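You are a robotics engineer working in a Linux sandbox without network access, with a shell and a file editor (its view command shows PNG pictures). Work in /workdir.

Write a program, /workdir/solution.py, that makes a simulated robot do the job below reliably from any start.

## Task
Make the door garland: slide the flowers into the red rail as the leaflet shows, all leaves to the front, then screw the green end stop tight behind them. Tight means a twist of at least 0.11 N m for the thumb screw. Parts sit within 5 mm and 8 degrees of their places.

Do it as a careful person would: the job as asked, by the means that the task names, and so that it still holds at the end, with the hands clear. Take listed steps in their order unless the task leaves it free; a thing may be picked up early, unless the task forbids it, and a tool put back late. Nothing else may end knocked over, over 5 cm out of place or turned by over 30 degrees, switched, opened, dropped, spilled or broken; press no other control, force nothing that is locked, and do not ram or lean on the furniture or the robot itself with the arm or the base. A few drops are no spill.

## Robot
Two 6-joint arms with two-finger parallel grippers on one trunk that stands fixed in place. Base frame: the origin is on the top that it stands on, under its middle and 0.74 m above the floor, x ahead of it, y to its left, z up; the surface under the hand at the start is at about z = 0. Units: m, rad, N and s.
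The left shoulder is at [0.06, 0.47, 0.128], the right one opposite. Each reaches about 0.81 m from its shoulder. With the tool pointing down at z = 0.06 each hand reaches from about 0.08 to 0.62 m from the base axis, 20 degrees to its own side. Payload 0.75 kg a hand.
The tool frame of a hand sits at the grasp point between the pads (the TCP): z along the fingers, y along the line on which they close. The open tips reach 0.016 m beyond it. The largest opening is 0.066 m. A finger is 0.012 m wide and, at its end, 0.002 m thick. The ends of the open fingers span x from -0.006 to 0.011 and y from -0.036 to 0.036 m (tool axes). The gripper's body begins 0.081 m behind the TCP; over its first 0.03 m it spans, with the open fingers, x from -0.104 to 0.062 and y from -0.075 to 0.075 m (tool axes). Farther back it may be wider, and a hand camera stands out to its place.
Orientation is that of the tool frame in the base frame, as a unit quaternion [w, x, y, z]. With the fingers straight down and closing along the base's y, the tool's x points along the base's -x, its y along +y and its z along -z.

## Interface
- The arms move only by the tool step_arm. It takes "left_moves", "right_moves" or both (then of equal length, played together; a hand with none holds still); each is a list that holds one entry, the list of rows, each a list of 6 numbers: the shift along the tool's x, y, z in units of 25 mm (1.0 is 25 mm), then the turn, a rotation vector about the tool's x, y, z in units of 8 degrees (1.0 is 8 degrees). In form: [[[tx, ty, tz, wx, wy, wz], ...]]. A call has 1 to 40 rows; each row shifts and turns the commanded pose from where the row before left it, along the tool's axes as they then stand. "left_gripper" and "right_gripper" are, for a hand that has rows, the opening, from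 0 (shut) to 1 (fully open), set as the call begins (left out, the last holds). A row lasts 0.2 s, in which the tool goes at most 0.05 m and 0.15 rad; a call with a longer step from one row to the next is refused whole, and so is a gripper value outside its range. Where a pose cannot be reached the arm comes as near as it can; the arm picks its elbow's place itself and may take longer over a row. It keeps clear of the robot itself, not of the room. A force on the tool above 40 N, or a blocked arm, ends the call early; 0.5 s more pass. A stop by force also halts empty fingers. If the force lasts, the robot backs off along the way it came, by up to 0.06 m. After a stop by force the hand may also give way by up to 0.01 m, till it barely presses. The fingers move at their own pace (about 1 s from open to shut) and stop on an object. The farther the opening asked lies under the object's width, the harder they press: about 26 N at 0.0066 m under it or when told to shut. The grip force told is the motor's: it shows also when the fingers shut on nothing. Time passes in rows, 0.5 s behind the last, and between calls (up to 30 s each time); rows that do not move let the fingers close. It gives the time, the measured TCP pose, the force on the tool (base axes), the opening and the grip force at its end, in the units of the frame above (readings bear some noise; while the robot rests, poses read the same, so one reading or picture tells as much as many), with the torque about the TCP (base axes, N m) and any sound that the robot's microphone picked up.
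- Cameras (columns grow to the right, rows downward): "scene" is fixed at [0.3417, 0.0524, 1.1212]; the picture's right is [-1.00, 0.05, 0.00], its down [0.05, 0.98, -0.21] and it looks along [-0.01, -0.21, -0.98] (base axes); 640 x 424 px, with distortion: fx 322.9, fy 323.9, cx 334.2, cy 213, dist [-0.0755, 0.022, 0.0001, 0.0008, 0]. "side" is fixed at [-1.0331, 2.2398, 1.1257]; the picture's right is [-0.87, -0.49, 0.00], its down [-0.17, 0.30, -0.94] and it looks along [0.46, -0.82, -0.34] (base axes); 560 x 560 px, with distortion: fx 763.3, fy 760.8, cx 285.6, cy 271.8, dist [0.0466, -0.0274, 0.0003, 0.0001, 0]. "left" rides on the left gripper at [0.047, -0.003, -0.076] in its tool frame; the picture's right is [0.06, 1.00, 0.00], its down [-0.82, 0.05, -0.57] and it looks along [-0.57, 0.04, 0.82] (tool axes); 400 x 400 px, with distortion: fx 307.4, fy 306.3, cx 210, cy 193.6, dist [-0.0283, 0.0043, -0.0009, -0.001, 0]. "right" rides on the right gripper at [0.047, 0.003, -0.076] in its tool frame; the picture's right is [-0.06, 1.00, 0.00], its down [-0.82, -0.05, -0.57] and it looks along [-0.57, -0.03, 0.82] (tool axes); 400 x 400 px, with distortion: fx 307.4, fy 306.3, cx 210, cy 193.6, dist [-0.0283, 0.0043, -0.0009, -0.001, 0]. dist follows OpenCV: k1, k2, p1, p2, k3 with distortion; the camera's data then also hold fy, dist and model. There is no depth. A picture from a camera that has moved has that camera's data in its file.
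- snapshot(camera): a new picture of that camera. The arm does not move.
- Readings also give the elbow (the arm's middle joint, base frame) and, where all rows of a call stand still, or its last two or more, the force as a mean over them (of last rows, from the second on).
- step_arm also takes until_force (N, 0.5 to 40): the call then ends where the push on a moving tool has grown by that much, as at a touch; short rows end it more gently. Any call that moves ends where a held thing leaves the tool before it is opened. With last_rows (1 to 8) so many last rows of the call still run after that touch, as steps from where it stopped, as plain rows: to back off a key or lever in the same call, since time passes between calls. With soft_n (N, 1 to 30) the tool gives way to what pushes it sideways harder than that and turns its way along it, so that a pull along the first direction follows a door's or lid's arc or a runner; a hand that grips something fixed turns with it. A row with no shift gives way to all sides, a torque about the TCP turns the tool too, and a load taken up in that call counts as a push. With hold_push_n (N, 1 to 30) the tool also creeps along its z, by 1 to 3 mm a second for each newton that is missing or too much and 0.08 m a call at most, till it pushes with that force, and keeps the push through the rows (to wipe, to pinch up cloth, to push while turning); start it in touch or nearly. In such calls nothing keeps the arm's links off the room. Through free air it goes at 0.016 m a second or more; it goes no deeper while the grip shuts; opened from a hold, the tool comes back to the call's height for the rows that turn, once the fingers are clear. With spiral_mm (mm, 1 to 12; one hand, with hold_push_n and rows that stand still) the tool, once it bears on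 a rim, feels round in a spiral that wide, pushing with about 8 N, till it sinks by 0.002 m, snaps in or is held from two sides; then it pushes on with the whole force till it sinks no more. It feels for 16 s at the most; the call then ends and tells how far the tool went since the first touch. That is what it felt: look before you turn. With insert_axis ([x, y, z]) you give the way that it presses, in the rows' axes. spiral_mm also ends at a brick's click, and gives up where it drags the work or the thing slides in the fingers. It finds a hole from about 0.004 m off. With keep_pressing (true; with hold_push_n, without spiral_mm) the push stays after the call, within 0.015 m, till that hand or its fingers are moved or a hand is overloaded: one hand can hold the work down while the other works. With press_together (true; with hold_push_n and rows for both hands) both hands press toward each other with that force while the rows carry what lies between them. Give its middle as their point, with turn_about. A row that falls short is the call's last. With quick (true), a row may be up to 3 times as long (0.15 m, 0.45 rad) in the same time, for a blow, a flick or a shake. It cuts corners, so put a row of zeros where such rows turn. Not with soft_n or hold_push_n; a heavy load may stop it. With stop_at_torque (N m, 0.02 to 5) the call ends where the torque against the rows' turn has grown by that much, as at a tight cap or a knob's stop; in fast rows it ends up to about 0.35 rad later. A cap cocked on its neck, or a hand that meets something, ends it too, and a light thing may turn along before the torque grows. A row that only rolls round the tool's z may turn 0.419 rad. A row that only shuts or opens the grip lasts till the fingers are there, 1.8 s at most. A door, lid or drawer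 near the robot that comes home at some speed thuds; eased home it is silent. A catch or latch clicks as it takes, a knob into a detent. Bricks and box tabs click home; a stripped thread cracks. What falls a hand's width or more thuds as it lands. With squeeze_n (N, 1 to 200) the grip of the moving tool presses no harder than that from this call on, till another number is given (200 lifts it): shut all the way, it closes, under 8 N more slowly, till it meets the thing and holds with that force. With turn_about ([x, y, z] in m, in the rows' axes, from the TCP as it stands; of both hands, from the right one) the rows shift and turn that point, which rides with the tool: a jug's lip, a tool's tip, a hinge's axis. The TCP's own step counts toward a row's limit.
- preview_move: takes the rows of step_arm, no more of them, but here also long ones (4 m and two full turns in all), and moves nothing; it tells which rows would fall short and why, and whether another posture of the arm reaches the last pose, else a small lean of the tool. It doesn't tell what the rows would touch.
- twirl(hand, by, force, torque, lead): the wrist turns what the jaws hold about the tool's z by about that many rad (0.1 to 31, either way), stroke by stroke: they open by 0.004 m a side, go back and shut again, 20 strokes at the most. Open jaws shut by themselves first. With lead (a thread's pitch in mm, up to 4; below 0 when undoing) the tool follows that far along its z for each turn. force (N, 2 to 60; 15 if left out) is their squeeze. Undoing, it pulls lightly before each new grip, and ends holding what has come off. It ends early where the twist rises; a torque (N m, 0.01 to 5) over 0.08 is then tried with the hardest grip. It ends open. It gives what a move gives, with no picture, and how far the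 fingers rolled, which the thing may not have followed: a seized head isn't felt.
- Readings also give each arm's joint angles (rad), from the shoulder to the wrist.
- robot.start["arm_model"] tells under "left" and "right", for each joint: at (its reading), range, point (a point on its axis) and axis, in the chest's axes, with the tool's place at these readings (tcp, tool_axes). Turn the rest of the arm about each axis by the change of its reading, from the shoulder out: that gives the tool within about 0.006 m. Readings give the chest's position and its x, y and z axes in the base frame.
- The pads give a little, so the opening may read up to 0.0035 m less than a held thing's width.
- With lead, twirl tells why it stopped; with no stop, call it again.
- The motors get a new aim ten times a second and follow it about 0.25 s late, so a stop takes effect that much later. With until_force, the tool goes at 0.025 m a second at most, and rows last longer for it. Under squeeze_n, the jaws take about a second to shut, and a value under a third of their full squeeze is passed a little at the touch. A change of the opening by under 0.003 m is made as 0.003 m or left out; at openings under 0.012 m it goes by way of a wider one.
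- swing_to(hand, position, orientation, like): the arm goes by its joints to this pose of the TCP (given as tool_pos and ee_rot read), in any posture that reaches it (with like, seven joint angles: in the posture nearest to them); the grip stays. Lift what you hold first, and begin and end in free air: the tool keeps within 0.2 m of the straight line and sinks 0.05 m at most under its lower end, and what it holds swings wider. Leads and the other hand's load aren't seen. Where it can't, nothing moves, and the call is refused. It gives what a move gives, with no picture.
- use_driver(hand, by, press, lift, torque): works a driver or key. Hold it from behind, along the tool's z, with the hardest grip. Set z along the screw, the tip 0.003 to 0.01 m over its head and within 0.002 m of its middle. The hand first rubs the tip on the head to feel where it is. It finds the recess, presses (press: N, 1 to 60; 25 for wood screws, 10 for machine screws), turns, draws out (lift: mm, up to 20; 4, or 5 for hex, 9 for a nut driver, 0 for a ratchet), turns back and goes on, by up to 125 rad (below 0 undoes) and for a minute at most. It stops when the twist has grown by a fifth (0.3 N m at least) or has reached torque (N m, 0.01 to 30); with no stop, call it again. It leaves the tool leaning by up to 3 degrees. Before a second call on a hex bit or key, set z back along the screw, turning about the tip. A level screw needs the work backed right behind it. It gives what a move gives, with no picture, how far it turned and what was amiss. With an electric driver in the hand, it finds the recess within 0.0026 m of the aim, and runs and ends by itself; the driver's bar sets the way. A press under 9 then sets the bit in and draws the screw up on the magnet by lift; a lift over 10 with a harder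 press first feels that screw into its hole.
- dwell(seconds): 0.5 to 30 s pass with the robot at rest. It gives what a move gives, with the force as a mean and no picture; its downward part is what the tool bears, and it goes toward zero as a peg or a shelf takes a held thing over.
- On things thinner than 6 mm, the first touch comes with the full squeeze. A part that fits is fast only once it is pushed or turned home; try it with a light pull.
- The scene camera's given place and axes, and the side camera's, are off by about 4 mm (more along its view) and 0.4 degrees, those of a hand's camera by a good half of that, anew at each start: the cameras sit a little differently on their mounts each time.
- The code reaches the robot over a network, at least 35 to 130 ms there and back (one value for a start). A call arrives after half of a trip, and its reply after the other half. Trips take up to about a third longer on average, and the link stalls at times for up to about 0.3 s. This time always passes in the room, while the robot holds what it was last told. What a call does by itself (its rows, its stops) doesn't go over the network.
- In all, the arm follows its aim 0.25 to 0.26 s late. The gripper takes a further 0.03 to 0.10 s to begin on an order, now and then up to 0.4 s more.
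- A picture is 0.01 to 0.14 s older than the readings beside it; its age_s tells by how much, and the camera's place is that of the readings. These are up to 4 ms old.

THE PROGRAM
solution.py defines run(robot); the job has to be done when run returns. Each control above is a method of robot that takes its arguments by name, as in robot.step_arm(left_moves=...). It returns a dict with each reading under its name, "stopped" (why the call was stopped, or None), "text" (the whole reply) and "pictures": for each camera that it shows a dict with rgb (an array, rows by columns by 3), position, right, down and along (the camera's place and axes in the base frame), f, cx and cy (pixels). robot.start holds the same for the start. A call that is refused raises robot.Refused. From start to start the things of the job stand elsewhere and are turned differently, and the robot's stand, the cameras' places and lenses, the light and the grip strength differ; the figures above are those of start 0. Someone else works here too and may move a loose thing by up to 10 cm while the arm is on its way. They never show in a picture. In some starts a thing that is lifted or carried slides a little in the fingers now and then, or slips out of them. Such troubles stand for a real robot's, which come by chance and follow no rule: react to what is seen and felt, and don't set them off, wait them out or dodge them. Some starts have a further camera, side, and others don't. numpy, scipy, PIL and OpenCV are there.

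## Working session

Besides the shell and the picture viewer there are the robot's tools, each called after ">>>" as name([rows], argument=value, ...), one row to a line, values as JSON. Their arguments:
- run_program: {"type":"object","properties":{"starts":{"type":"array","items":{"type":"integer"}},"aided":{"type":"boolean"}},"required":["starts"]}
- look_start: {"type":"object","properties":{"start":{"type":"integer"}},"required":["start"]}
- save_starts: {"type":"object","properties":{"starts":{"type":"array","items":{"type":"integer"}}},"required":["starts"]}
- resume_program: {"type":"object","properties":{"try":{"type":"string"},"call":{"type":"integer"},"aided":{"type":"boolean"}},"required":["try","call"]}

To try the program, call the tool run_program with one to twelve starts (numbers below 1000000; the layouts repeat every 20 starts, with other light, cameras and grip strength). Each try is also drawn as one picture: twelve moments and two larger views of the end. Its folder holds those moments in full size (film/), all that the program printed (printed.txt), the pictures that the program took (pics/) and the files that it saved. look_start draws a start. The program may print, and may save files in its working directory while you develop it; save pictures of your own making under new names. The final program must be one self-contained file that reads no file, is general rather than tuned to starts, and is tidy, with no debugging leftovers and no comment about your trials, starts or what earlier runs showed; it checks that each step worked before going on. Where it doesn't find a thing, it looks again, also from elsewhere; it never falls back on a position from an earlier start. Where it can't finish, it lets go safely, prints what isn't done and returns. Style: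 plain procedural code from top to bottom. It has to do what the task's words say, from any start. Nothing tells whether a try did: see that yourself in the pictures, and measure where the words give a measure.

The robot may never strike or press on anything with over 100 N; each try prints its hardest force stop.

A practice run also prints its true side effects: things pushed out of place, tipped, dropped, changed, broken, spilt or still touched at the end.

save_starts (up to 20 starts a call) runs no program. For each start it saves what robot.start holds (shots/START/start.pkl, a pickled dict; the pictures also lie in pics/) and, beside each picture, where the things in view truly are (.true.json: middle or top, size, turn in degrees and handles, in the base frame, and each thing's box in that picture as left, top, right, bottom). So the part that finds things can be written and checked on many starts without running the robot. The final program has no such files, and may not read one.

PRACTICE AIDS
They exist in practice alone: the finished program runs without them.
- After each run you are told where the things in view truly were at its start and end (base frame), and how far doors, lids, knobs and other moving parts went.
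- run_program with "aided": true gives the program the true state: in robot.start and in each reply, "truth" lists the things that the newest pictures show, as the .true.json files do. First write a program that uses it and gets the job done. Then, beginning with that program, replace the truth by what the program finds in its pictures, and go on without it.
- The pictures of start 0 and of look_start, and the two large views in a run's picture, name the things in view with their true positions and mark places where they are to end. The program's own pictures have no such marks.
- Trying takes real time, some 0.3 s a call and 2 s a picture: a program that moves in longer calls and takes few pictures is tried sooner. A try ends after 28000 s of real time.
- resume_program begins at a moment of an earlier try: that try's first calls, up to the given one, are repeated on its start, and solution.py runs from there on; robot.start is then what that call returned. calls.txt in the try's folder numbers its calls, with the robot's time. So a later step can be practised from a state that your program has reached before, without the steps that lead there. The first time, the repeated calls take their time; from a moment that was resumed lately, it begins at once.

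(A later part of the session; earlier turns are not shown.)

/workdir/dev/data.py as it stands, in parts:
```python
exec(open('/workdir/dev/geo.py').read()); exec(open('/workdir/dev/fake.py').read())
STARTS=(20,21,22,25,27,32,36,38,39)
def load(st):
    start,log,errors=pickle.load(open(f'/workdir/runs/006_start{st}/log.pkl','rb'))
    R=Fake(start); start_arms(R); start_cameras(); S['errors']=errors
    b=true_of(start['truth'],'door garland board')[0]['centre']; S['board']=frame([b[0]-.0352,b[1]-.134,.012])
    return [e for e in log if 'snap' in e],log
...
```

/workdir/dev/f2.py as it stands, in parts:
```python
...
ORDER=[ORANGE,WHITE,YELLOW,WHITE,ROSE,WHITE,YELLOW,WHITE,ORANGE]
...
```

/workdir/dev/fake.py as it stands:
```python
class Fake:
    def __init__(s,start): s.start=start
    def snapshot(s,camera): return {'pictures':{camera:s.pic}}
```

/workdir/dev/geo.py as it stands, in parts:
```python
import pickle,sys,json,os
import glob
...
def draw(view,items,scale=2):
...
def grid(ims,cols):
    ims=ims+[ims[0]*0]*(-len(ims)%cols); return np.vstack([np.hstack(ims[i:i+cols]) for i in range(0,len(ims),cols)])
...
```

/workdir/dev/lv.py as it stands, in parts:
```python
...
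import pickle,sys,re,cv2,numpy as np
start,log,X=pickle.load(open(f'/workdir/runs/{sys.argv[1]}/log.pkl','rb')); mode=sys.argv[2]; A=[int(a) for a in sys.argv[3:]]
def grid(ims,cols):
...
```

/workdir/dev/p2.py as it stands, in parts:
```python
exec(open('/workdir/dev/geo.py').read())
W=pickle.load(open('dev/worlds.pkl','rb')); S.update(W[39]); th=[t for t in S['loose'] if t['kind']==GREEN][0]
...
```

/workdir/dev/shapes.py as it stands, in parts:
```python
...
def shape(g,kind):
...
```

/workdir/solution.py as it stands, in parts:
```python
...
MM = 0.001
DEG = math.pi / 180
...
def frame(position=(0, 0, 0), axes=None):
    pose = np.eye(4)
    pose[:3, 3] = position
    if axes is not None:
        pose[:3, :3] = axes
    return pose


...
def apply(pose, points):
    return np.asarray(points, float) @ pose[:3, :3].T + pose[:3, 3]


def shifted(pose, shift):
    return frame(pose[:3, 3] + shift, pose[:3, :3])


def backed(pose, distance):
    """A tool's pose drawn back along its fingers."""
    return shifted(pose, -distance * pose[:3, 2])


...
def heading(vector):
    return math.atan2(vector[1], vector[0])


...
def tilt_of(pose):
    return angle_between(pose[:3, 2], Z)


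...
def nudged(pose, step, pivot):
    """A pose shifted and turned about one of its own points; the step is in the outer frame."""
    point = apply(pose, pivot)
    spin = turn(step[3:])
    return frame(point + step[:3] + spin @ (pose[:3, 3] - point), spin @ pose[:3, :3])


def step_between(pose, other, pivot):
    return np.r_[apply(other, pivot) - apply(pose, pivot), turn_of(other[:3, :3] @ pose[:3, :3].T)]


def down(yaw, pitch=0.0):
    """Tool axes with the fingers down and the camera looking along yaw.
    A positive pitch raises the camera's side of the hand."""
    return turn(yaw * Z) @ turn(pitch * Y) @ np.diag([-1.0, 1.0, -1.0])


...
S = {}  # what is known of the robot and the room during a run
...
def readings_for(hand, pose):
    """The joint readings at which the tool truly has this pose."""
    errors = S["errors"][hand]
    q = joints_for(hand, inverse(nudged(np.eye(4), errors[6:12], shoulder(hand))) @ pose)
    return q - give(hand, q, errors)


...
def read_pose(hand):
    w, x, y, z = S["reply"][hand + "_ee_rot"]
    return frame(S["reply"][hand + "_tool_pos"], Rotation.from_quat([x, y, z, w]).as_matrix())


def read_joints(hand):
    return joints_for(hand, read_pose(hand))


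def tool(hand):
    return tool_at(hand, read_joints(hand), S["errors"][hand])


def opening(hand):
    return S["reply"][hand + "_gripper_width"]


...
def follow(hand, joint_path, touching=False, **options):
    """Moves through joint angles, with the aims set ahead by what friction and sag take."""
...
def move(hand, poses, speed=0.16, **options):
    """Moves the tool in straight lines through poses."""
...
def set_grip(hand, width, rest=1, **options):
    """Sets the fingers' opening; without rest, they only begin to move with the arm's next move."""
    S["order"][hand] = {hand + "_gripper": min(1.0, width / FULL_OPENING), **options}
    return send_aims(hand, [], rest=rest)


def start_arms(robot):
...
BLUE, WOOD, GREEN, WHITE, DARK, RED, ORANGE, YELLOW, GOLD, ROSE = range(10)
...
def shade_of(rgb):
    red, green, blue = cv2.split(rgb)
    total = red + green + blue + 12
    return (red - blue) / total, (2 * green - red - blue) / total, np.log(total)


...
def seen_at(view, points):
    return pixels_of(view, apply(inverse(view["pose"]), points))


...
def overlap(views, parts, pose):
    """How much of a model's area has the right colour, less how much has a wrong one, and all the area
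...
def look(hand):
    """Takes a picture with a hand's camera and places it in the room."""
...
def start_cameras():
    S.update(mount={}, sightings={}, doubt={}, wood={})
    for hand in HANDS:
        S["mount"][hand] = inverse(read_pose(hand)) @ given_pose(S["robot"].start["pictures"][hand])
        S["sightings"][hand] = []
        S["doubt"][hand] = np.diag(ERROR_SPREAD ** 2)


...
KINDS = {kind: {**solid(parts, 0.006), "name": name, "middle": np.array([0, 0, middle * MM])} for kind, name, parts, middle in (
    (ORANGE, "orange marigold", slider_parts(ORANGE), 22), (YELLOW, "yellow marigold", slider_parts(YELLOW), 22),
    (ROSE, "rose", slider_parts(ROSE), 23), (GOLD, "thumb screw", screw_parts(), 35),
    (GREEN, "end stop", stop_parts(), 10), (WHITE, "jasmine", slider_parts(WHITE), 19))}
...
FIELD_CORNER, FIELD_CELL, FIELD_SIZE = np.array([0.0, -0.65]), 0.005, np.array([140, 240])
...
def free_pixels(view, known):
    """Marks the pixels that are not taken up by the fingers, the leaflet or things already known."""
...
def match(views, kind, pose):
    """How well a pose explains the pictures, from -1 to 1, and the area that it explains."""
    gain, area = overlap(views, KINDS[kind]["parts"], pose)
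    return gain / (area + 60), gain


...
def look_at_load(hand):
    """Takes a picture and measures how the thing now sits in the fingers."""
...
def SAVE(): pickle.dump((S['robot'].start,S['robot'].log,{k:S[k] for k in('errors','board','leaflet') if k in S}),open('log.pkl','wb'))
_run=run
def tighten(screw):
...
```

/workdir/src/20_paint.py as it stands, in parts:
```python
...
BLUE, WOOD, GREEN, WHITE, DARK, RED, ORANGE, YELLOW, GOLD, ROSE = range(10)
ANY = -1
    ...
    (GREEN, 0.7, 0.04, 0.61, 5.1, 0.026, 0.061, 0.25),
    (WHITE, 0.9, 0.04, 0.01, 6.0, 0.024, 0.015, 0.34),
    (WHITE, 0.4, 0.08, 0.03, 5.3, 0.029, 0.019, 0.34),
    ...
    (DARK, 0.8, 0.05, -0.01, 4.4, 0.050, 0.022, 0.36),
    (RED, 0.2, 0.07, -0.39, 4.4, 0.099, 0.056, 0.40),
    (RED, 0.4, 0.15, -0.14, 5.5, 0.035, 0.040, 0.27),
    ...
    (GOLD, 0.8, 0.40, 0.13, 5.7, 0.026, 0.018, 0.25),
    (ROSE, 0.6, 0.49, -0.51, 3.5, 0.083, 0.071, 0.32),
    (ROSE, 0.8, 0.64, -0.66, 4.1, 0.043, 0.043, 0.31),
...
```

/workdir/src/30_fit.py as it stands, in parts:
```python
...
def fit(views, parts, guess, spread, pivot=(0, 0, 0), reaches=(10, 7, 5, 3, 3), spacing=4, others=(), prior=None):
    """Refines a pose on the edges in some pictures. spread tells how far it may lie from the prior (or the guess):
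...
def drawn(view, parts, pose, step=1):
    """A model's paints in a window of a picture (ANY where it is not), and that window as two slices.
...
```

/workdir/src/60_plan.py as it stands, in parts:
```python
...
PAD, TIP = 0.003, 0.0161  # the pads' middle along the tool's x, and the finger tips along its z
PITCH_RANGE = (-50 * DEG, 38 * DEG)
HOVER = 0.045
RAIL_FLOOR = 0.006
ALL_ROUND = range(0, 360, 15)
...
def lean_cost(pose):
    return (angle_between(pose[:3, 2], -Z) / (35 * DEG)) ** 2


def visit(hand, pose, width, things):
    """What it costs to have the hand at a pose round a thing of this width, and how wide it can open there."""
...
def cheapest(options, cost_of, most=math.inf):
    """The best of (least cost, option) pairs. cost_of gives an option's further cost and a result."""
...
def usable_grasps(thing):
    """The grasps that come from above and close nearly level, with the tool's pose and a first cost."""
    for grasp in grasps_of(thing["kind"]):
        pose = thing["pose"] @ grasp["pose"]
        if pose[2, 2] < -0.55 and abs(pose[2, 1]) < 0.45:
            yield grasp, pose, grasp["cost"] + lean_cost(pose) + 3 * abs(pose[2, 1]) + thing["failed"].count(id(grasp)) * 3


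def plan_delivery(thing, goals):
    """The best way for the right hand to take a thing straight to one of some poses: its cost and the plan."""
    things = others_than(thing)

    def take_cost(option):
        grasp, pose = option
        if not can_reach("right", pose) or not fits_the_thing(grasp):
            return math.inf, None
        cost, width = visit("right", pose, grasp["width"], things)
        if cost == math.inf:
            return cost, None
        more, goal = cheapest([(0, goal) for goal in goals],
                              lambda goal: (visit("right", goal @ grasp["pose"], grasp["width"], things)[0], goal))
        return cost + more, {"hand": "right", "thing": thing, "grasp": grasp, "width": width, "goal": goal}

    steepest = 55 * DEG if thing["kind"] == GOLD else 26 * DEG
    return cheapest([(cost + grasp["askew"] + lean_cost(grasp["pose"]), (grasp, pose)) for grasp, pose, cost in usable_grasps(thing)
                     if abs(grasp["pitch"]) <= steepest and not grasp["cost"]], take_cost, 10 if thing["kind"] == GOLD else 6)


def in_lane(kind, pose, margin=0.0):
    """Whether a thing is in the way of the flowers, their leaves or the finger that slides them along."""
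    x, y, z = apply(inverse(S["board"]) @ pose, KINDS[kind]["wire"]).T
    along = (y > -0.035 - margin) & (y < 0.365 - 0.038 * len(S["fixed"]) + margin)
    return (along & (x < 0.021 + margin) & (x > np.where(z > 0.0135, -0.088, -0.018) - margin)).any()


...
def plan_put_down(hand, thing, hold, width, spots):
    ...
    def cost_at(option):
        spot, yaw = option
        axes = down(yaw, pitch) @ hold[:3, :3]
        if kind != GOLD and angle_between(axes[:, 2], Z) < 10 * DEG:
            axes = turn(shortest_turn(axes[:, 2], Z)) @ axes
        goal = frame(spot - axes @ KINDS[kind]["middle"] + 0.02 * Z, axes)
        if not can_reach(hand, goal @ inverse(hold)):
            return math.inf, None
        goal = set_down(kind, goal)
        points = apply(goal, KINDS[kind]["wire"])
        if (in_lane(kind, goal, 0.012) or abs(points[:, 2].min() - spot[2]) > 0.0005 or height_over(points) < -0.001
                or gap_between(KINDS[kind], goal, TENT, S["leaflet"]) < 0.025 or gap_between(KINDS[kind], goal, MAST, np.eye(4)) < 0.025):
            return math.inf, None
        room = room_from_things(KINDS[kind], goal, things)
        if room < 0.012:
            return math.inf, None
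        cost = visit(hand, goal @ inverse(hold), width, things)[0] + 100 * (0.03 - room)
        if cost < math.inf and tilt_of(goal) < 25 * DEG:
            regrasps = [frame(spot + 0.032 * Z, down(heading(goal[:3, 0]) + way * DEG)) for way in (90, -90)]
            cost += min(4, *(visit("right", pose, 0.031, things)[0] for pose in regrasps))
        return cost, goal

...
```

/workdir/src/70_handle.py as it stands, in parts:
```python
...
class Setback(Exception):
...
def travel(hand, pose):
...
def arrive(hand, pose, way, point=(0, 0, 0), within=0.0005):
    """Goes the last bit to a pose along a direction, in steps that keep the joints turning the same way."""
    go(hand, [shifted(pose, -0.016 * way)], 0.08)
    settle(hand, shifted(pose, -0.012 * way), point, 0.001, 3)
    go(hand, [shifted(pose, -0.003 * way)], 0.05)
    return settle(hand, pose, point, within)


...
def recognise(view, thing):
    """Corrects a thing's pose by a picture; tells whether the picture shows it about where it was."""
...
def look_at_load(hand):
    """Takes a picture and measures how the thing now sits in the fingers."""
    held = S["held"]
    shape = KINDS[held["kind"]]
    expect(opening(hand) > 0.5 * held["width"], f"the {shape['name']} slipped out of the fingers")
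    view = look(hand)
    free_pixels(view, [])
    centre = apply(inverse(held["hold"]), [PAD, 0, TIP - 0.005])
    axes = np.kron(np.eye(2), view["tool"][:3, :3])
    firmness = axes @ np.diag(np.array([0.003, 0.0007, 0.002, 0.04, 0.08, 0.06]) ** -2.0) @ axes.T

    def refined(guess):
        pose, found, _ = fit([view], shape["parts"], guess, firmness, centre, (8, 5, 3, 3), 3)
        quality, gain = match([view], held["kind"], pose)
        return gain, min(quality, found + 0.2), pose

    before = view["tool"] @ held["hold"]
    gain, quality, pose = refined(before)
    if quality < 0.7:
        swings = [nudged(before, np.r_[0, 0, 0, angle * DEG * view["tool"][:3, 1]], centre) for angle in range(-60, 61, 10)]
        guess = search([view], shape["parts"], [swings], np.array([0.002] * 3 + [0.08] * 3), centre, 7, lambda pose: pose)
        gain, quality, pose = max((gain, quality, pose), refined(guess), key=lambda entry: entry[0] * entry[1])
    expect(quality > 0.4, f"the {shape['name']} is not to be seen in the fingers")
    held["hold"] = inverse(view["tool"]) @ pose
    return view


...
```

View /workdir/v/m.png

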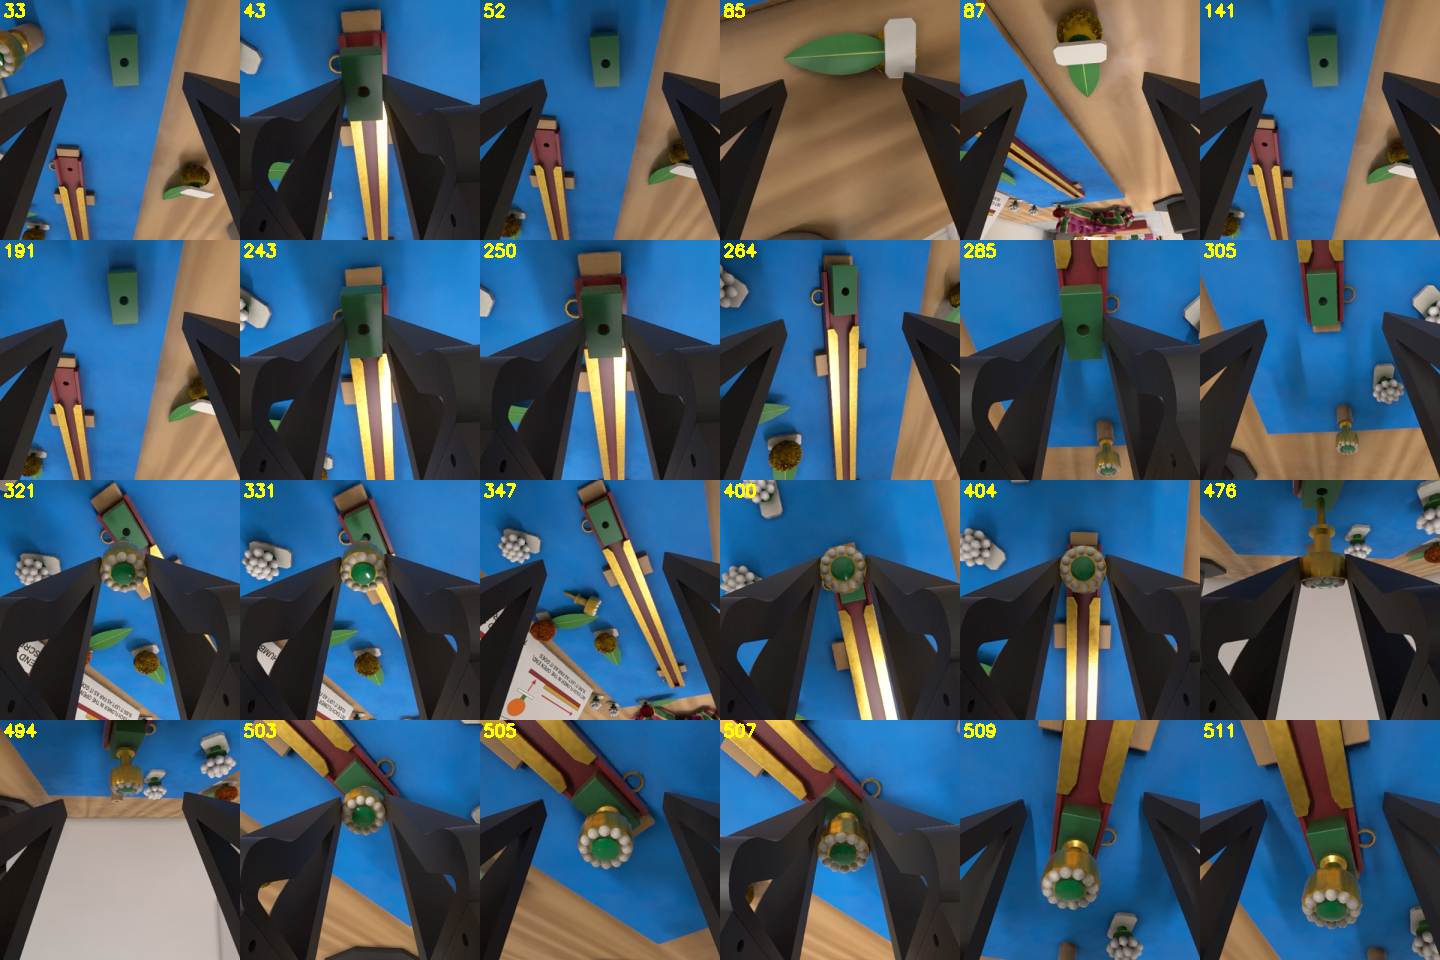

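```bash
cd /workdir && cat > dev/rec.py <<'EOF'
import pickle,copy
class Rec:
    """records every call"""
    def __init__(s,robot): s.r=robot; s.start=robot.start; s.log=[]; s.Refused=robot.Refused; s.n=0
    def __getattr__(s,name):
        f=getattr(s.r,name)
        def call(**kw):
            st=None
            if name=='snapshot' and 'board' in S:
                st=copy.deepcopy({k:S.get(k) for k in('errors','doubt','loose','fixed','held','rail','board','leaflet','wood')}); st['reply']={k:v for k,v in S['reply'].items() if k!='pictures'}
            out=f(**kw); s.n+=1; m=[k for k in kw if 'moves' in k]
            s.log.append(dict(call=name,n=s.n,kw={k:v for k,v in kw.items() if 'moves' not in k},out=dict(out),state=st,hand=m[0].split('_')[0] if m else kw.get('hand'),rows=len(kw[m[0]][0]) if m else '')); return out
        return call
def LOG(tag,**kw): S['robot'].log.append(dict(call='note',tag=tag,**kw))
def SAVE(): pickle.dump((S['robot'].start,S['robot'].log,{k:S[k] for k in('errors','board','leaflet') if k in S}),open('log.pkl','wb'))
def _hook():
    g=globals(); _settle=g['settle']; _exp=g['expect']; _take=g['take']; _judged=g['judged']
    def settle(hand,*a,**k):
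        n=S['robot'].n; m=_settle(hand,*a,**k); LOG('settle',calls=S['robot'].n-n,miss=np.round(m*[1e3,1e3,1e3,57,57,57],1)); return m
    def expect(c,t):
        if c is None or c is False or (not isinstance(c,(dict,list)) and not c) or (isinstance(c,(dict,list)) and not len(c)): LOG('SETBACK',why=t)
        _exp(c,t)
    def take(plan):
        t=plan['thing']; LOG('take',hand=plan['hand'],kind=t['kind'],at=np.round(t['pose'][:3,3],3),tilt=round(tilt_of(t['pose'])/DEG),b=round(plan['grasp']['pitch']/DEG),w=plan['grasp']['width'],to=np.round(plan['goal'][:3,3],3)); return _take(plan)
    g.update(settle=settle,expect=expect,take=take)
_hook()
EOF
cat > dev/t_full.py <<'EOF'
_run=run
def run(robot):
    try: _run(Rec(robot))
    finally: SAVE()
EOF
cat > dev/replay.py <<'EOF'
# rebuilds a run's log with states, by replaying its own solution.py
import pickle,sys,os
d=f'/workdir/runs/{sys.argv[1]}'; start,log,X_=pickle.load(open(d+'/log.pkl','rb')); calls=iter([e for e in log if e['call']!='note'])
class Play:
    Refused=RuntimeError
    def __init__(s): s.start=start
    def __getattr__(s,name):
        def f(**kw):
            e=next(calls); assert e['call']==name,(e['n'],name); return e['out']
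        return f
src=open(d+'/solution.py').read(); a=src.index('import pickle'); b=src.index('_run=run')
os.chdir(d); exec(src[:a]+open('/workdir/dev/rec.py').read()+src[b:].replace('print(','(lambda *a:0)(')); run(Play())
EOF
python dev/replay.py 008_start39 | tail -1
cat > dev/st.py <<'EOF'
exec(open('/workdir/dev/geo.py').read()); exec(open('/workdir/dev/fake.py').read())
_L={}
def bright(rgb,g=.7): return (255*(np.clip(rgb,0,255)/255.)**g).astype(np.uint8)[:,:,::-1].copy()
COL=np.array([(255,80,0),(90,140,190),(0,170,0),(255,255,255),(60,60,60),(200,0,255),(0,120,255),(0,200,160),(0,255,255),(0,0,255)],np.uint8)
def logof(run):
    if run not in _L: _L.clear(); _L[run]=pickle.load(open(f'/workdir/runs/{run}/log.pkl','rb'))
    return _L[run]
def at(run,n):
    """restores the state before picture n; look() then returns that picture"""
    import copy
    start,log,_=logof(run); e=[e for e in log if e.get('n')==n][0]
    R=Fake(start); start_arms(R); start_cameras(); S.update(copy.deepcopy(e['state'])); S['clutter']=np.zeros(FIELD_SIZE[::-1])
    R.snapshot=lambda camera:e['out']; globals()['sight']=lambda *a:1
    return e
def truth_near(e,name,p):
    T=[t for t in e['out'].get('truth') or [] if name in t['name']]
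    return min(T,key=lambda t:np.linalg.norm(np.subtract(t['centre'],p))) if T else None
def zoom(v,im,p,mm=45,size=240,scale=1):
    px=seen_at(v,np.array(p))*scale; r=int(307/np.linalg.norm(p-v['pose'][:3,3])*mm/1000*scale)
    return cv2.resize(cv2.getRectSubPix(im,(2*r,2*r),tuple(px)),(size,size),interpolation=cv2.INTER_AREA)
def pair(v,kind,pose,mm=45,size=240):
    p=apply(pose,KINDS[kind]['middle'])
    return [zoom(v,draw(v,[(KINDS[kind]['parts'],pose)]),p,mm,size,2),zoom(v,COL[v['paints'].argmax(0)],p,mm,size)]
EOF
cat > dev/a1.py <<'EOF'
exec(open('/workdir/dev/st.py').read())
ims=[]; run_=sys.argv[1]
for n in map(int,sys.argv[2:]):
    e=at(run_,n); h=e['kw']['camera']; held=S['held']; before=held['hold'].copy()
    try: v=look_at_load(h)
    except Setback as t: v=look(h); print(t)
    pose=v['tool']@held['hold']; free_pixels(v,[]); k=held['kind']; t=truth_near(e,KINDS[k]['name'].split()[-1],pose[:3,3])
    c=apply(pose,{GOLD:[0,0,.0245],GREEN:[0,0,.0075],WHITE:[0,0,.016]}.get(k,[-.0335,0,.017]))
    print(n,np.round(step_between(before,held['hold'],np.zeros(3))*[1e3,1e3,1e3,57,57,57],1),np.round(match([v],k,pose),2),t and (np.round((c-t['centre'])*1000,1),t['tilt']),round(tilt_of(pose)/DEG,1))
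    px=seen_at(v,apply(pose,KINDS[k]['middle']+[0,.008,0])).astype(int); print('    shade',np.round([s[px[1],px[0]] for s in shade_of(v['rgb'])],2))
    ims+=pair(v,k,pose)
cv2.imwrite('v/m.png',grid(ims,6))
EOF
python dev/a1.py 008_start39 43 243 250 285 292 321 400 469 476
```

```text
Setback: the thumb screw is not where it was
the end stop is not to be seen in the fingers
43 [0. 0. 0. 0. 0. 0.] [  0.23 211.7 ] (array([3.8, 2.3, 0.4]), 1) 0.4
    shade [0.01 0.21 4.86]
243 [-0.1  1.1 -0.5 -2.5 -0.2  2.1] [  0.77 748.9 ] (array([  2.7,   7. , -10.9]), 11) 2.2
    shade [0.   0.35 4.7 ]
250 [-7.7 -5.3 10.2 23.  -9.5  3. ] [  0.45 466.79] (array([  5.5,   9.6, -12.9]), 2) 25.6
    shade [0.   0.22 4.99]
285 [0.  0.3 1.  0.3 0.  0.4] [  0.81 786.71] (array([ 3.7,  1.6, -0.6]), 0) 0.4
    shade [-0.06  0.55  4.9 ]
292 [ 0.  -0.  -0.1  0.4 -0.1 -0. ] [  0.75 719.89] (array([ 3.5,  1.6, -0.7]), 1) 0.4
    shade [-0.07  0.55  4.98]
321 [-3.4  2.8  8.5 -2.5  0.7  9.8] [  0.72 674.54] (array([ 4.4,  6.4, -7.4]), 2) 2.4
    shade [-0.14  0.82  4.26]
400 [ 6.6 -2.7  7.8 -2.  11.7 10.1] [  0.58 515.7 ] (array([ 3.5, -4.2, -5.7]), 2) 12.7
    shade [0.02 0.62 4.32]
469 [-0.1  0.5  1.  -1.1  0.2 -0.9] [  0.48 401.67] (array([ 3.7,  0.7, -0.6]), 1) 0.4
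    shade [0.33 0.12 4.97]
476 [ 0.3 -0.  -0.6  0.2  0.4 -0.1] [  0.55 460.42] (array([3.3, 0.8, 0.3]), 1) 0.5
    shade [0.33 0.11 4.95]
```

View /workdir/v/m.png

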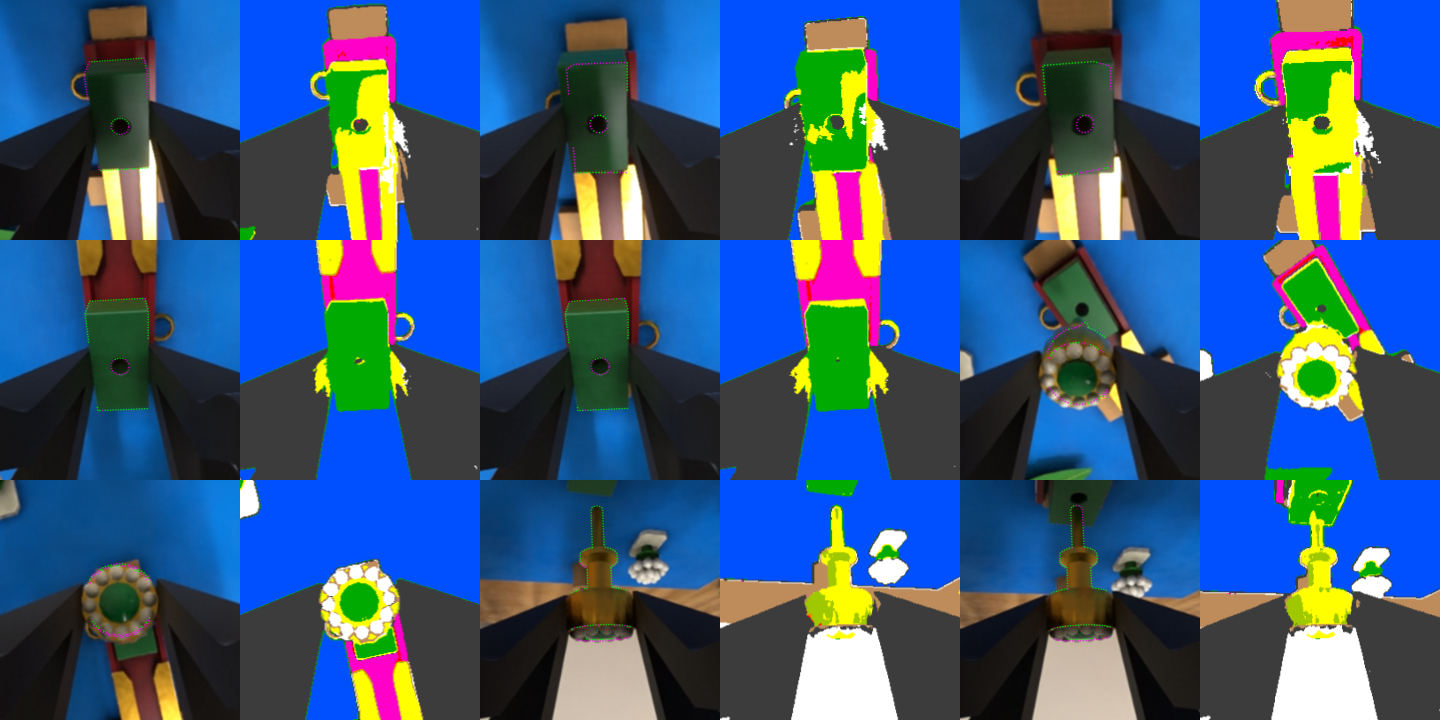

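```bash
cd /workdir && cat > dev/a2.py <<'EOF'
exec(open('/workdir/dev/st.py').read())
from scipy.cluster.vq import kmeans2
run_='008_start39'; D={}
for n in (43,132,182,236,285,292,321,395,469,476):
    e=at(run_,n); h='right'; held=S['held']; v=look(h); free_pixels(v,[]); pose=v['tool']@held['hold']
    paints,win=drawn(v,KINDS[held['kind']]['parts'],pose); sh=np.stack(shade_of(v['rgb']),-1)[win]
    for k in np.unique(paints):
        if k==ANY: continue
        m=cv2.erode((paints==k).astype(np.uint8),np.ones((7,7)))>0; m&=v['free'][window:=win]
        D.setdefault(k,[]).append(np.column_stack([sh[m],v['paints'][k][win][m]]))
for k,d in D.items():
    d=np.vstack(d); bad=d[d[:,3]<.6]; print(k,len(d),round(len(bad)/len(d),2))
    if len(bad)>100:
        c,l=kmeans2(bad[:,:3]/[.05,.05,.3],3,minit='++',seed=0)
        for j in range(3): print('   ',(l==j).sum(),np.round(bad[l==j,:3].mean(0),2),np.round(bad[l==j,:3].std(0),3))
EOF
python dev/a2.py
```

```text
2 37185 0.26
    4096 [0.01 0.16 5.18] [0.023 0.028 0.137]
    5159 [0.01 0.23 4.85] [0.025 0.019 0.135]
    323 [0.2  0.27 5.  ] [0.074 0.064 0.234]
4 715 0.39
    26 [ 0.31 -0.16  3.36] [0.031 0.022 0.093]
    186 [0.03 0.52 3.98] [0.028 0.053 0.125]
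    67 [0.12 0.31 3.66] [0.035 0.071 0.173]
3 2677 0.13
    261 [0.26 0.06 5.35] [0.07  0.02  0.191]
    12 [-0.26 -0.02  5.84] [0.094 0.008 0.116]
    88 [0.13 0.01 4.69] [0.025 0.022 0.188]
8 7518 0.25
    1065 [0.48 0.07 5.07] [0.024 0.023 0.172]
    47 [0.19 0.67 3.77] [0.043 0.061 0.071]
    731 [0.43 0.11 4.5 ] [0.11  0.055 0.317]
```

```bash
cd /workdir
python - <<'EOF'
p='src/20_paint.py'; s=open(p).read()
s=s.replace('''    (WHITE, 0.9,''','''    (GREEN, 0.2, 0.01, 0.20, 5.0, 0.030, 0.040, 0.25),
    (WHITE, 0.9,''')
s=s.replace('''    (RED, 0.2,''','''    (DARK, 0.2, 0.05, 0.40, 3.7, 0.070, 0.130, 0.22),
    (RED, 0.2,''')
s=s.replace('''    (ROSE, 0.6,''','''    (GOLD, 0.3, 0.46, 0.08, 4.9, 0.040, 0.030, 0.30),
    (ROSE, 0.6,''')
open(p,'w').write(s)
p='src/70_handle.py'; s=open(p).read()
old=s[s.index('    if quality < 0.7:\n        swings'):s.index('    expect(quality > 0.4')]
new='''    if quality < 0.7:
        slides = [nudged(before, axes @ [x * MM, 0, z * MM, 0, swing * DEG, 0], centre)
                  for x in (-6, -3, 0, 3, 6) for z in (-3, 0, 3, 6, 9) for swing in range(-60, 61, 10)]
        other = refined(max(slides, key=lambda pose: overlap([view], shape["parts"], pose)[0]))
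        if other[0] > 1.1 * gain and other[1] > quality + 0.08:
            gain, quality, pose = other
'''
s=s.replace(old,new); open(p,'w').write(s)
p='src/60_plan.py'; s=open(p).read()
old=s[s.index('    steepest = 55'):s.index('def in_lane')]
new='''    low, high = SCREW_PITCHES if thing["kind"] == GOLD else (-26 * DEG, 26 * DEG)
    return cheapest([(cost + grasp["askew"] + lean_cost(grasp["pose"]), (grasp, pose)) for grasp, pose, cost in usable_grasps(thing)
                     if low < grasp["pitch"] < high and not grasp["cost"]], take_cost, 12 if thing["kind"] == GOLD else 6)


'''
s=s.replace(old,new)
s=s.replace('HOVER = 0.045\n','SCREW_PITCHES = (-56 * DEG, -29 * DEG)  # at these the camera sees the tip past the knob\nHOVER = 0.045\n')
old=s[s.index('        if cost < math.inf and tilt_of(goal) < 25'):s.index('        return cost, goal')]
new='''        if cost < math.inf and kind == GOLD:
            regrasp = frame(apply(goal, [0, 0, 0.04]), down(heading(goal[:3, 2]), 38 * DEG)) @ frame([-PAD, 0, -0.012])
            cost += min(8, visit("right", regrasp, 0.025, things)[0])
        elif cost < math.inf and tilt_of(goal) < 25 * DEG:
            regrasps = [frame(spot + 0.032 * Z, down(heading(goal[:3, 0]) + way * DEG)) for way in (90, -90)]
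            cost += min(4, *(visit("right", pose, 0.031, things)[0] for pose in regrasps))
'''
s=s.replace(old,new); open(p,'w').write(s)
EOF
python dev/a1.py 008_start39 43 243 285 469 476 | grep -v shade; python dev/f2.py | grep -v '^  ' | cut -c1-200; python dev/p1.py 20 22 25 32 38 39 | sed 's/.* r2/r2/'
cat > dev/t_screw.py <<'EOF'
_run=run
def in_lane(*a): return False
def twist(): return read_pose('right')[:3,2]@S['reply']['right_wrist_torque']
def roll(by,dz=0):
    h='right'; q=read_joints(h); q2=readings_for(h,shifted(tool(h),-dz*Z)) if dz else q.copy(); q2[5]=q[5]+by; n=1+int(abs(by)/.14)
    return follow(h,[q+(q2-q)*t for t in np.arange(1,n+1)/n],touching=True)
def tighten(screw):
    h='right'; R=S['robot']
    def where():
        s=R.snapshot(camera=h); t=[t for t in s.get('truth') or [] if 'screw' in t['name']]; return [(t['centre'],t['yaw'],t['tilt']) for t in t]
    print('set',where())
    spot=apply(S['rail'],[0,0,.006+.0365+TIP]); q=readings_for(h,frame(spot,down(90*DEG)))
    pose=frame(spot,down(90*DEG+q[5]+2.7))
    set_grip(h,.036,rest=0); travel(h,backed(pose,HOVER)); arrive(h,pose,-Z,(0,0,TIP),.0003)
    for k in range(7):
        roll(.2); base=twist(); set_grip(h,0,rest=6,squeeze_n=6); T=[twist()]; w=opening(h)
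        for j in range(5):
            roll(1.0,.0002); T.append(twist())
            if abs(T[-1]-base)>.07 and abs(T[-2]-base)>.07 and j: break
        else: j=9
        print(k,round(base,2),w,np.round(T,2),np.round((tool(h)[:3,3]-spot)*1000,1),where())
        set_grip(h,.034,rest=3); roll(-2.7-read_joints(h)[5])
        if j<9: break
    for sq in (6,10,15,20,200):
        roll(.1); base=twist(); set_grip(h,0,rest=6,squeeze_n=sq); T=[]
        for j in range(4): roll(.2); T.append(twist())
        print(sq,S['reply']['right_finger_force'],round(base,2),np.round(T,2),where(),[l for l in S['reply']['text'].split('\n') if 'sound' in l]); set_grip(h,.034,rest=3)
    move(h,[shifted(tool(h),.05*Z)]); print('end',where())
    return True
def run(robot):
    ORDER.clear()
    try: _run(Rec(robot))
    finally: SAVE()
EOF
cat src/*.py dev/rec.py dev/t_screw.py > solution.py
```

```text
43 [-0.2  0.4  0.5  0.4  1.3  0.9] [  0.71 675.79] (array([ 3.4,  2.7, -0.1]), 1) 1.3
243 [ 0.   1.2 -0.4 -2.5  0.2  1.5] [  0.89 873.71] (array([  2.6,   6.9, -10.9]), 11) 2.3
285 [-0.   0.3  1.   0.2 -0.3  0.5] [  0.88 855.99] (array([ 3.7,  1.6, -0.6]), 0) 0.1
469 [-0.1  0.5  0.9 -0.   0.1  0.1] [  0.72 608.69] (array([ 3.6,  0.8, -0.6]), 1) 0.3
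476 [ 0.2 -0.  -0.3  0.2  0.4 -0.1] [  0.73 624.45] (array([3.3, 0.5, 0.2]), 1) 0.5
20 3s 11 6:1.1/0/-0 6:0.6/0/-0 7:0.7/0/-0 7:1.1/0/-1 9:0.3/0/0 8:1.3/-1(t90) 2:0.6/0/-0 3:0.3/0/-1 3:0.5/0/0 3:0.2/0/-1 3:1.2/1(t75)
21 3s 11 6:0.9/0/-1 6:1.8/-1(t137) 7:0.8/0/-0 7:0.3/0/-0 9:1.6/0/0 8:0.8/0(t0) 2:0.6/0/0 3:0.7/0/-3 3:0.4/0/-1 3:0.3/0/-0 3:0.3/0/-1
22 3s 11 6:0.8/0/-0 6:0.3/0/-0 7:0.8/0/-0 7:1.7/0/0 9:1.2/0/-0 8:0.8/0(t90) 2:0.6/0/0 3:0.6/0/-1 3:0.1/0/-2 3:1.5/2/1 3:1.7/-2(t80)
25 6s 11 6:1.1/-2/-0 6:0.4/0/0 7:0.5/0/-0 7:1.1/2(t21) 9:0.5/0/0 8:4.3/-10(t90) 2:0.6/0/-0 3:0.9/0/-0 3:0.2/0/-0 3:1.0/0/0 3:1.4/0/2
27 3s 11 6:2.7/-10(t22) 6:0.7/0/0 7:0.4/0/-0 7:0.4/1/0 9:1.4/0/0 8:0.8/0(t0) 2:0.6/0/0 3:0.3/0/0 3:0.2/0/0 3:0.3/1/-1 3:0.7/0/3
32 3s 11 6:1.0/0/-0 6:0.8/0/0 7:0.5/0/0 7:1.3/0/-0 9:0.7/0/0 8:0.8/-1(t90) 2:0.7/0/-0 3:0.4/0/-0 3:1.0/-2(t180) 3:0.5/0/-1 3:0.8/0/0
36 2s 11 6:1.6/0/-0 6:0.2/0/0 7:1.1/0/-0 7:1.4/-0(t16) 9:0.7/0/0 8:0.8/0(t0) 2:0.6/0/-0 3:0.2/0/0 3:1.1/0/5 3:0.8/0/-1 3:0.5/0/0
38 6s 11 6:0.8/0(t16) 6:0.4/0/0 7:0.9/0/0 7:0.3/0/0 9:1.1/0/1 8:0.8/0(t90) 2:0.6/0/0 3:0.8/0/-1 3:1.5/9(t75) 3:2.9/-3(t77) 3:0.6/1(t104)
39 3s 11 6:1.6/0/-0 6:0.2/0/-0 7:1.2/0(t163) 7:1.4/0/-0 9:0.2/0/0 8:0.8/0(t0) 2:0.7/0/-0 3:1.1/0/0 3:0.5/0/-1 3:0.5/0/-3 3:0.2/0/-0
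r2 r8[t89>0 b-45 w24+12]
r2 ~r8[t90>90 b-90 w14+20] r8[t90>0 b-50 w24+20]
r2 ~r8[t89>90 b90 w14+20] r8[t90>0 b-50 w24+20]
r2 r8[t89>0 b-45 w24+20]
r2 r8[t90>0 b-55 w24+20]
r2 r8[t0>0 b-30 w24+20]
```

```bash
cd /workdir && python dev/lv.py 008_start39 text 222 243 | cut -c1-170; cat > dev/a3.py <<'EOF'
exec(open('/workdir/dev/st.py').read())
ims=[]
for n,k in ((224,GREEN),(52,GREEN),(264,GREEN)):
    e=at('008_start39',n); th=[t for t in S['loose'] if t['kind']==k][0]; v=look('right'); t=truth_near(e,'stop',th['pose'][:3,3]); ims+=pair(v,k,th['pose'])
    print(n,np.round(th['pose'][:3,3],4),round(tilt_of(th['pose'])/DEG),recognise(v,th),np.round(th['pose'][:3,3],4),th.get('quality'),t['centre'],t['tilt'])
e=at('008_start39',243); v=look('right'); P=v['tool']@S['held']['hold']; print(fit([v],KINDS[GREEN]['parts'],P,[.003,.001,.002,.05,.05,.05],KINDS[GREEN]['middle'],(8,5,3,3),3)[1]); ims+=pair(v,GREEN,P)
cv2.imwrite('v/m.png',grid(ims,4))
EOF
python dev/a3.py
```

```text
222 snap scene
   # take {'hand': 'right', 'kind': 2, 'at': [0.265, -0.255, 0.012], 'tilt': 0, 'b': 0, 'w': 0.0198, 'to': [0.321, -0.16, 0.018]}
223 step r 7 gripper=1.0 [0.2553, -0.2513, 0.0845] 0.0657 0.0 [2.1, 2.5, 7.2]  
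224 snap right
225 step r 3 gripper=0.603 [0.2569, -0.2541, 0.0554] 0.0419 0.1 [0.4, 0.8, 6.8]  
226 step r 2 [0.2562, -0.2534, 0.0512] 0.0387 0.1 [3.0, 0.7, 5.9]  
   # settle {'calls': 1, 'miss': [0.4, -0.3, -0.0, -0.1, 0.1, -0.0]}
227 step r 2 [0.2561, -0.2538, 0.042] 0.0387 0.0 [2.3, 4.2, 6.6]  
228 step r 2 [0.2574, -0.253, 0.04] 0.0387 0.1 [0.9, 2.0, 6.3]  
229 step r 2 [0.2575, -0.2532, 0.0381] 0.0387 0.0 [2.0, 3.7, 5.9]  
230 step r 2 [0.2566, -0.2543, 0.0379] 0.0387 0.1 [-0.6, 0.1, 3.6]  
231 step r 2 [0.2575, -0.2539, 0.0371] 0.0387 0.1 [1.8, 3.7, 5.5]  
232 step r 2 [0.2559, -0.2546, 0.0391] 0.0387 0.0 [-1.9, 0.7, -10.5]  
   # settle {'calls': 5, 'miss': [1.3, 0.9, 0.1, -0.0, -0.3, 0.1]}
233 step r 8 gripper=0.0 ueeze_n=20 [0.2566, -0.2536, 0.0406] 0.0196 18.4 [-3.0, -0.5, -1.9]  
234 step r 4 [0.2563, -0.2538, 0.0607] 0.0196 18.3 [-1.1, 0.7, -10.5]  
235 step r 10 [0.3144, -0.1593, 0.0743] 0.0196 18.7 [1.7, 1.8, 5.4]  
236 snap right
237 step r 6 [0.3101, -0.1625, 0.0697] 0.0196 18.0 [-8.7, -12.2, -1.4]  
238 step r 2 [0.3101, -0.1626, 0.0667] 0.0196 18.3 [-8.7, -10.6, 0.3]  
239 step r 2 [0.3101, -0.1629, 0.066] 0.0196 18.0 [-8.2, -13.4, -1.0]  
240 step r 2 [0.3097, -0.1626, 0.0659] 0.0196 17.7 [-5.7, -6.1, 0.5]  
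241 step r 2 [0.3104, -0.163, 0.066] 0.0196 18.1 [-10.2, -11.4, -2.0]  
242 step r 2 [0.3111, -0.1627, 0.0668] 0.0196 18.7 [-8.9, -12.9, 0.0]  
   # settle {'calls': 5, 'miss': [-0.5, -0.1, -0.2, 0.2, -0.1, -0.2]}
243 snap right
224 [ 0.265 -0.255  0.012] 0 True [ 0.265 -0.254  0.012] 0.872611900549151 [0.262, -0.257, 0.02] 0
52 [ 0.265 -0.255  0.014] 0 True [ 0.264 -0.255  0.012] 0.9080953263412771 [0.262, -0.257, 0.02] 0
264 [ 0.323 -0.158  0.022] 1 False [ 0.323 -0.158  0.022] 0.8462476433389289 [0.318, -0.169, 0.026] 0
0.43209876543209874
```

```bash
cd /workdir && python - <<'EOF'
p='dev/rec.py'; s=open(p).read()
s=s.replace('''    g.update(settle=settle''','''    _send=g['send_aims']
    def send_aims(hand,aims,**k):
        q0=read_joints(hand); a0=S['aim'][hand].copy(); w0=S['way'][hand].copy(); r=_send(hand,aims,**k)
        if aims: S['robot'].log[-1]['mv']=dict(q0=q0,a0=a0,w0=w0,a1=np.array(aims[-1]),q1=read_joints(hand),n=len(aims),fr=S['friction'][hand].copy())
        return r
    g.update(send_aims=send_aims,settle=settle''')
open(p,'w').write(s)
EOF
cat src/*.py dev/rec.py dev/t_screw.py > solution.py
```

```text
(no output)
```

>>> run_program(starts=[39,22], aided=true)

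```text
start 39: the program ran to its end; ended at 1792 s after 929 calls; force stops 0; side effects: none; picture: runs/009_start39/film.png
truly, at the start (base frame, m): marigold slider middle [0.52, -0.326, 0.017], turned 6.0 degrees; jasmine slider middle [0.524, 0.229, 0.016], turned -37.0 degrees; marigold slider middle [0.395, 0.03, 0.029], turned 171.0 degrees; jasmine slider middle [0.409, -0.178, 0.028], turned 139.0 degrees; rose slider middle [0.378, 0.278, 0.029], turned -83.0 degrees; jasmine slider middle [0.376, -0.257, 0.028], turned 92.0 degrees; marigold slider middle [0.174, -0.125, 0.01], turned -16.0 degrees; jasmine slider middle [0.502, 0.291, 0.016], turned 131.0 degrees; marigold slider middle [0.425, -0.061, 0.029], turned -93.0 degrees; end stop middle [0.263, -0.298, 0.02], turned -82.0 degrees; thumb screw middle [0.333, -0.308, 0.04], turned 90.0 degrees; garland rail middle [0.324, 0.012, 0.019], turned -90.0 degrees; door garland board middle [0.353, -0.028, 0.017], turned -90.0 degrees; door garland leaflet middle [0.609, -0.022, 0.133], turned -89.0 degrees
truly, at the end (base frame, m): marigold slider middle [0.52, -0.326, 0.017], turned 6.0 degrees; jasmine slider middle [0.524, 0.229, 0.016], turned -37.0 degrees; marigold slider middle [0.395, 0.03, 0.029], turned 171.0 degrees; jasmine slider middle [0.409, -0.178, 0.028], turned 139.0 degrees; rose slider middle [0.378, 0.278, 0.029], turned -83.0 degrees; jasmine slider middle [0.376, -0.257, 0.028], turned 92.0 degrees; marigold slider middle [0.174, -0.125, 0.01], turned -16.0 degrees; jasmine slider middle [0.502, 0.291, 0.016], turned 131.0 degrees; marigold slider middle [0.425, -0.061, 0.029], turned -93.0 degrees; end stop middle [0.319, -0.163, 0.026],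 turned 90.0 degrees; thumb screw middle [0.318, -0.131, 0.036], turned 180.0 degrees; silk kerchief middle [0.362, 0.459, 0.026], its own corners [[0.254, 0.44, 0.064], [0.275, 0.555, 0.0], [0.502, 0.421, 0.001], [0.413, 0.335, 0.036]], 27% lying open; red tape gun middle [0.361, 0.663, 0.029], turned 2.0 degrees; garland rail middle [0.325, 0.012, 0.019], turned -90.0 degrees; door garland board middle [0.353, -0.028, 0.017], turned -90.0 degrees
Setback: the end stop is not where it was
Setback: the end stop is not where it was
Setback: the thumb screw is not where it was
Setback: the thumb screw is not where it was
Setback: no thumb screw was found
Setback: no thumb screw was found
Setback: no thumb screw was found
Setback: no thumb screw was found
Setback: no thumb screw was found
Setback: no thumb screw was found
Setback: no thumb screw was found
Setback: no thumb screw was found
Setback: no thumb screw was found
Setback: no thumb screw was found
Setback: no thumb screw was found
Setback: no thumb screw was found
Setback: no thumb screw was found
Setback: no thumb screw was found
Setback: no thumb screw was found
Setback: no thumb screw was found
Setback: no thumb screw was found
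Setback: no thumb screw was found
Setback: no thumb screw was found
Setback: no thumb screw was found
Setback: no thumb screw was found
Setback: no thumb screw was found
Not done: thumb screw

start 22: the program ran to its end; ended at 527 s after 345 calls; force stops 0; side effects: none; picture: runs/009_start22/film.png
truly, at the start (base frame, m): marigold slider middle [0.414, -0.278, 0.029], turned 129.0 degrees; jasmine slider middle [0.428, 0.286, 0.028], turned 37.0 degrees; marigold slider middle [0.436, 0.002, 0.029], turned 25.0 degrees; jasmine slider middle [0.271, -0.382, 0.014], turned 139.0 degrees; rose slider middle [0.575, 0.252, 0.017], turned 104.0 degrees; jasmine slider middle [0.39, 0.118, 0.028], turned 173.0 degrees; marigold slider middle [0.252, -0.133, 0.029], turned -165.0 degrees; jasmine slider middle [0.365, 0.242, 0.028], turned -9.0 degrees; marigold slider middle [0.414, -0.163, 0.029], turned 35.0 degrees; end stop middle [0.263, -0.298, 0.02], turned -82.0 degrees; thumb screw middle [0.318, -0.28, 0.025], turned 164.0 degrees; garland rail middle [0.324, 0.012, 0.019], turned -90.0 degrees; door garland board middle [0.353, -0.028, 0.017], turned -90.0 degrees; door garland leaflet middle [0.611, -0.053, 0.133], turned -90.0 degrees
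truly, at the end (base frame, m): marigold slider middle [0.413, -0.277, 0.029], turned 129.0 degrees; jasmine slider middle [0.428, 0.287, 0.028], turned 37.0 degrees; marigold slider middle [0.436, 0.003, 0.029], turned 25.0 degrees; jasmine slider middle [0.271, -0.382, 0.014], turned 139.0 degrees; rose slider middle [0.575, 0.252, 0.017], turned 104.0 degrees; jasmine slider middle [0.39, 0.119, 0.028], turned 172.0 degrees; marigold slider middle [0.252, -0.132, 0.029], turned -165.0 degrees; jasmine slider middle [0.365, 0.243, 0.028], turned -10.0 degrees; marigold slider middle [0.414, -0.161, 0.029], turned 35.0 degrees; end stop middle [0.318, -0.161, 0.026], turned -89.0 degrees; thumb screw middle [0.319, -0.16, 0.041], turned 138.0 degrees; silk kerchief middle [0.362, 0.459, 0.026], its own corners [[0.254, 0.44, 0.064], [0.275, 0.555, 0.0], [0.502, 0.421, 0.001], [0.413, 0.335, 0.036]], 27% lying open; garland rail middle [0.325, 0.014, 0.019], turned -90.0 degrees; red tape gun middle [0.361, 0.663, 0.029], turned 2.0 degrees
Setback: the end stop is not where it was
Setback: the end stop is not where it was
set [([0.318, -0.162, 0.042], 92.0, 0)]
0 0.01 0.0241 [ 0.04 -0.1  -0.13] [0.9 0.4 1. ] [([0.319, -0.162, 0.042], -23.0, 0)]
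6 6.0 -0.01 [-0.05 -0.05 -0.05 -0.13] [([0.317, -0.161, 0.042], -42.0, 0)] []
10 8.7 -0.09 [-0.12 -0.09 -0.09 -0.1 ] [([0.319, -0.161, 0.042], -90.0, 2)] []
15 13.3 -0.03 [ 0.    0.   -0.03 -0.06] [([0.318, -0.161, 0.042], -136.0, 1)] []
20 17.8 0.01 [-0.14 -0.04 -0.07 -0.08] [([0.318, -0.161, 0.042], 180.0, 1)] []
200 22.8 -0.06 [-0.07 -0.06 -0.07 -0.11] [([0.319, -0.16, 0.042], 138.0, 0)] []
end [([0.319, -0.16, 0.041], 138.0, 0)]
```

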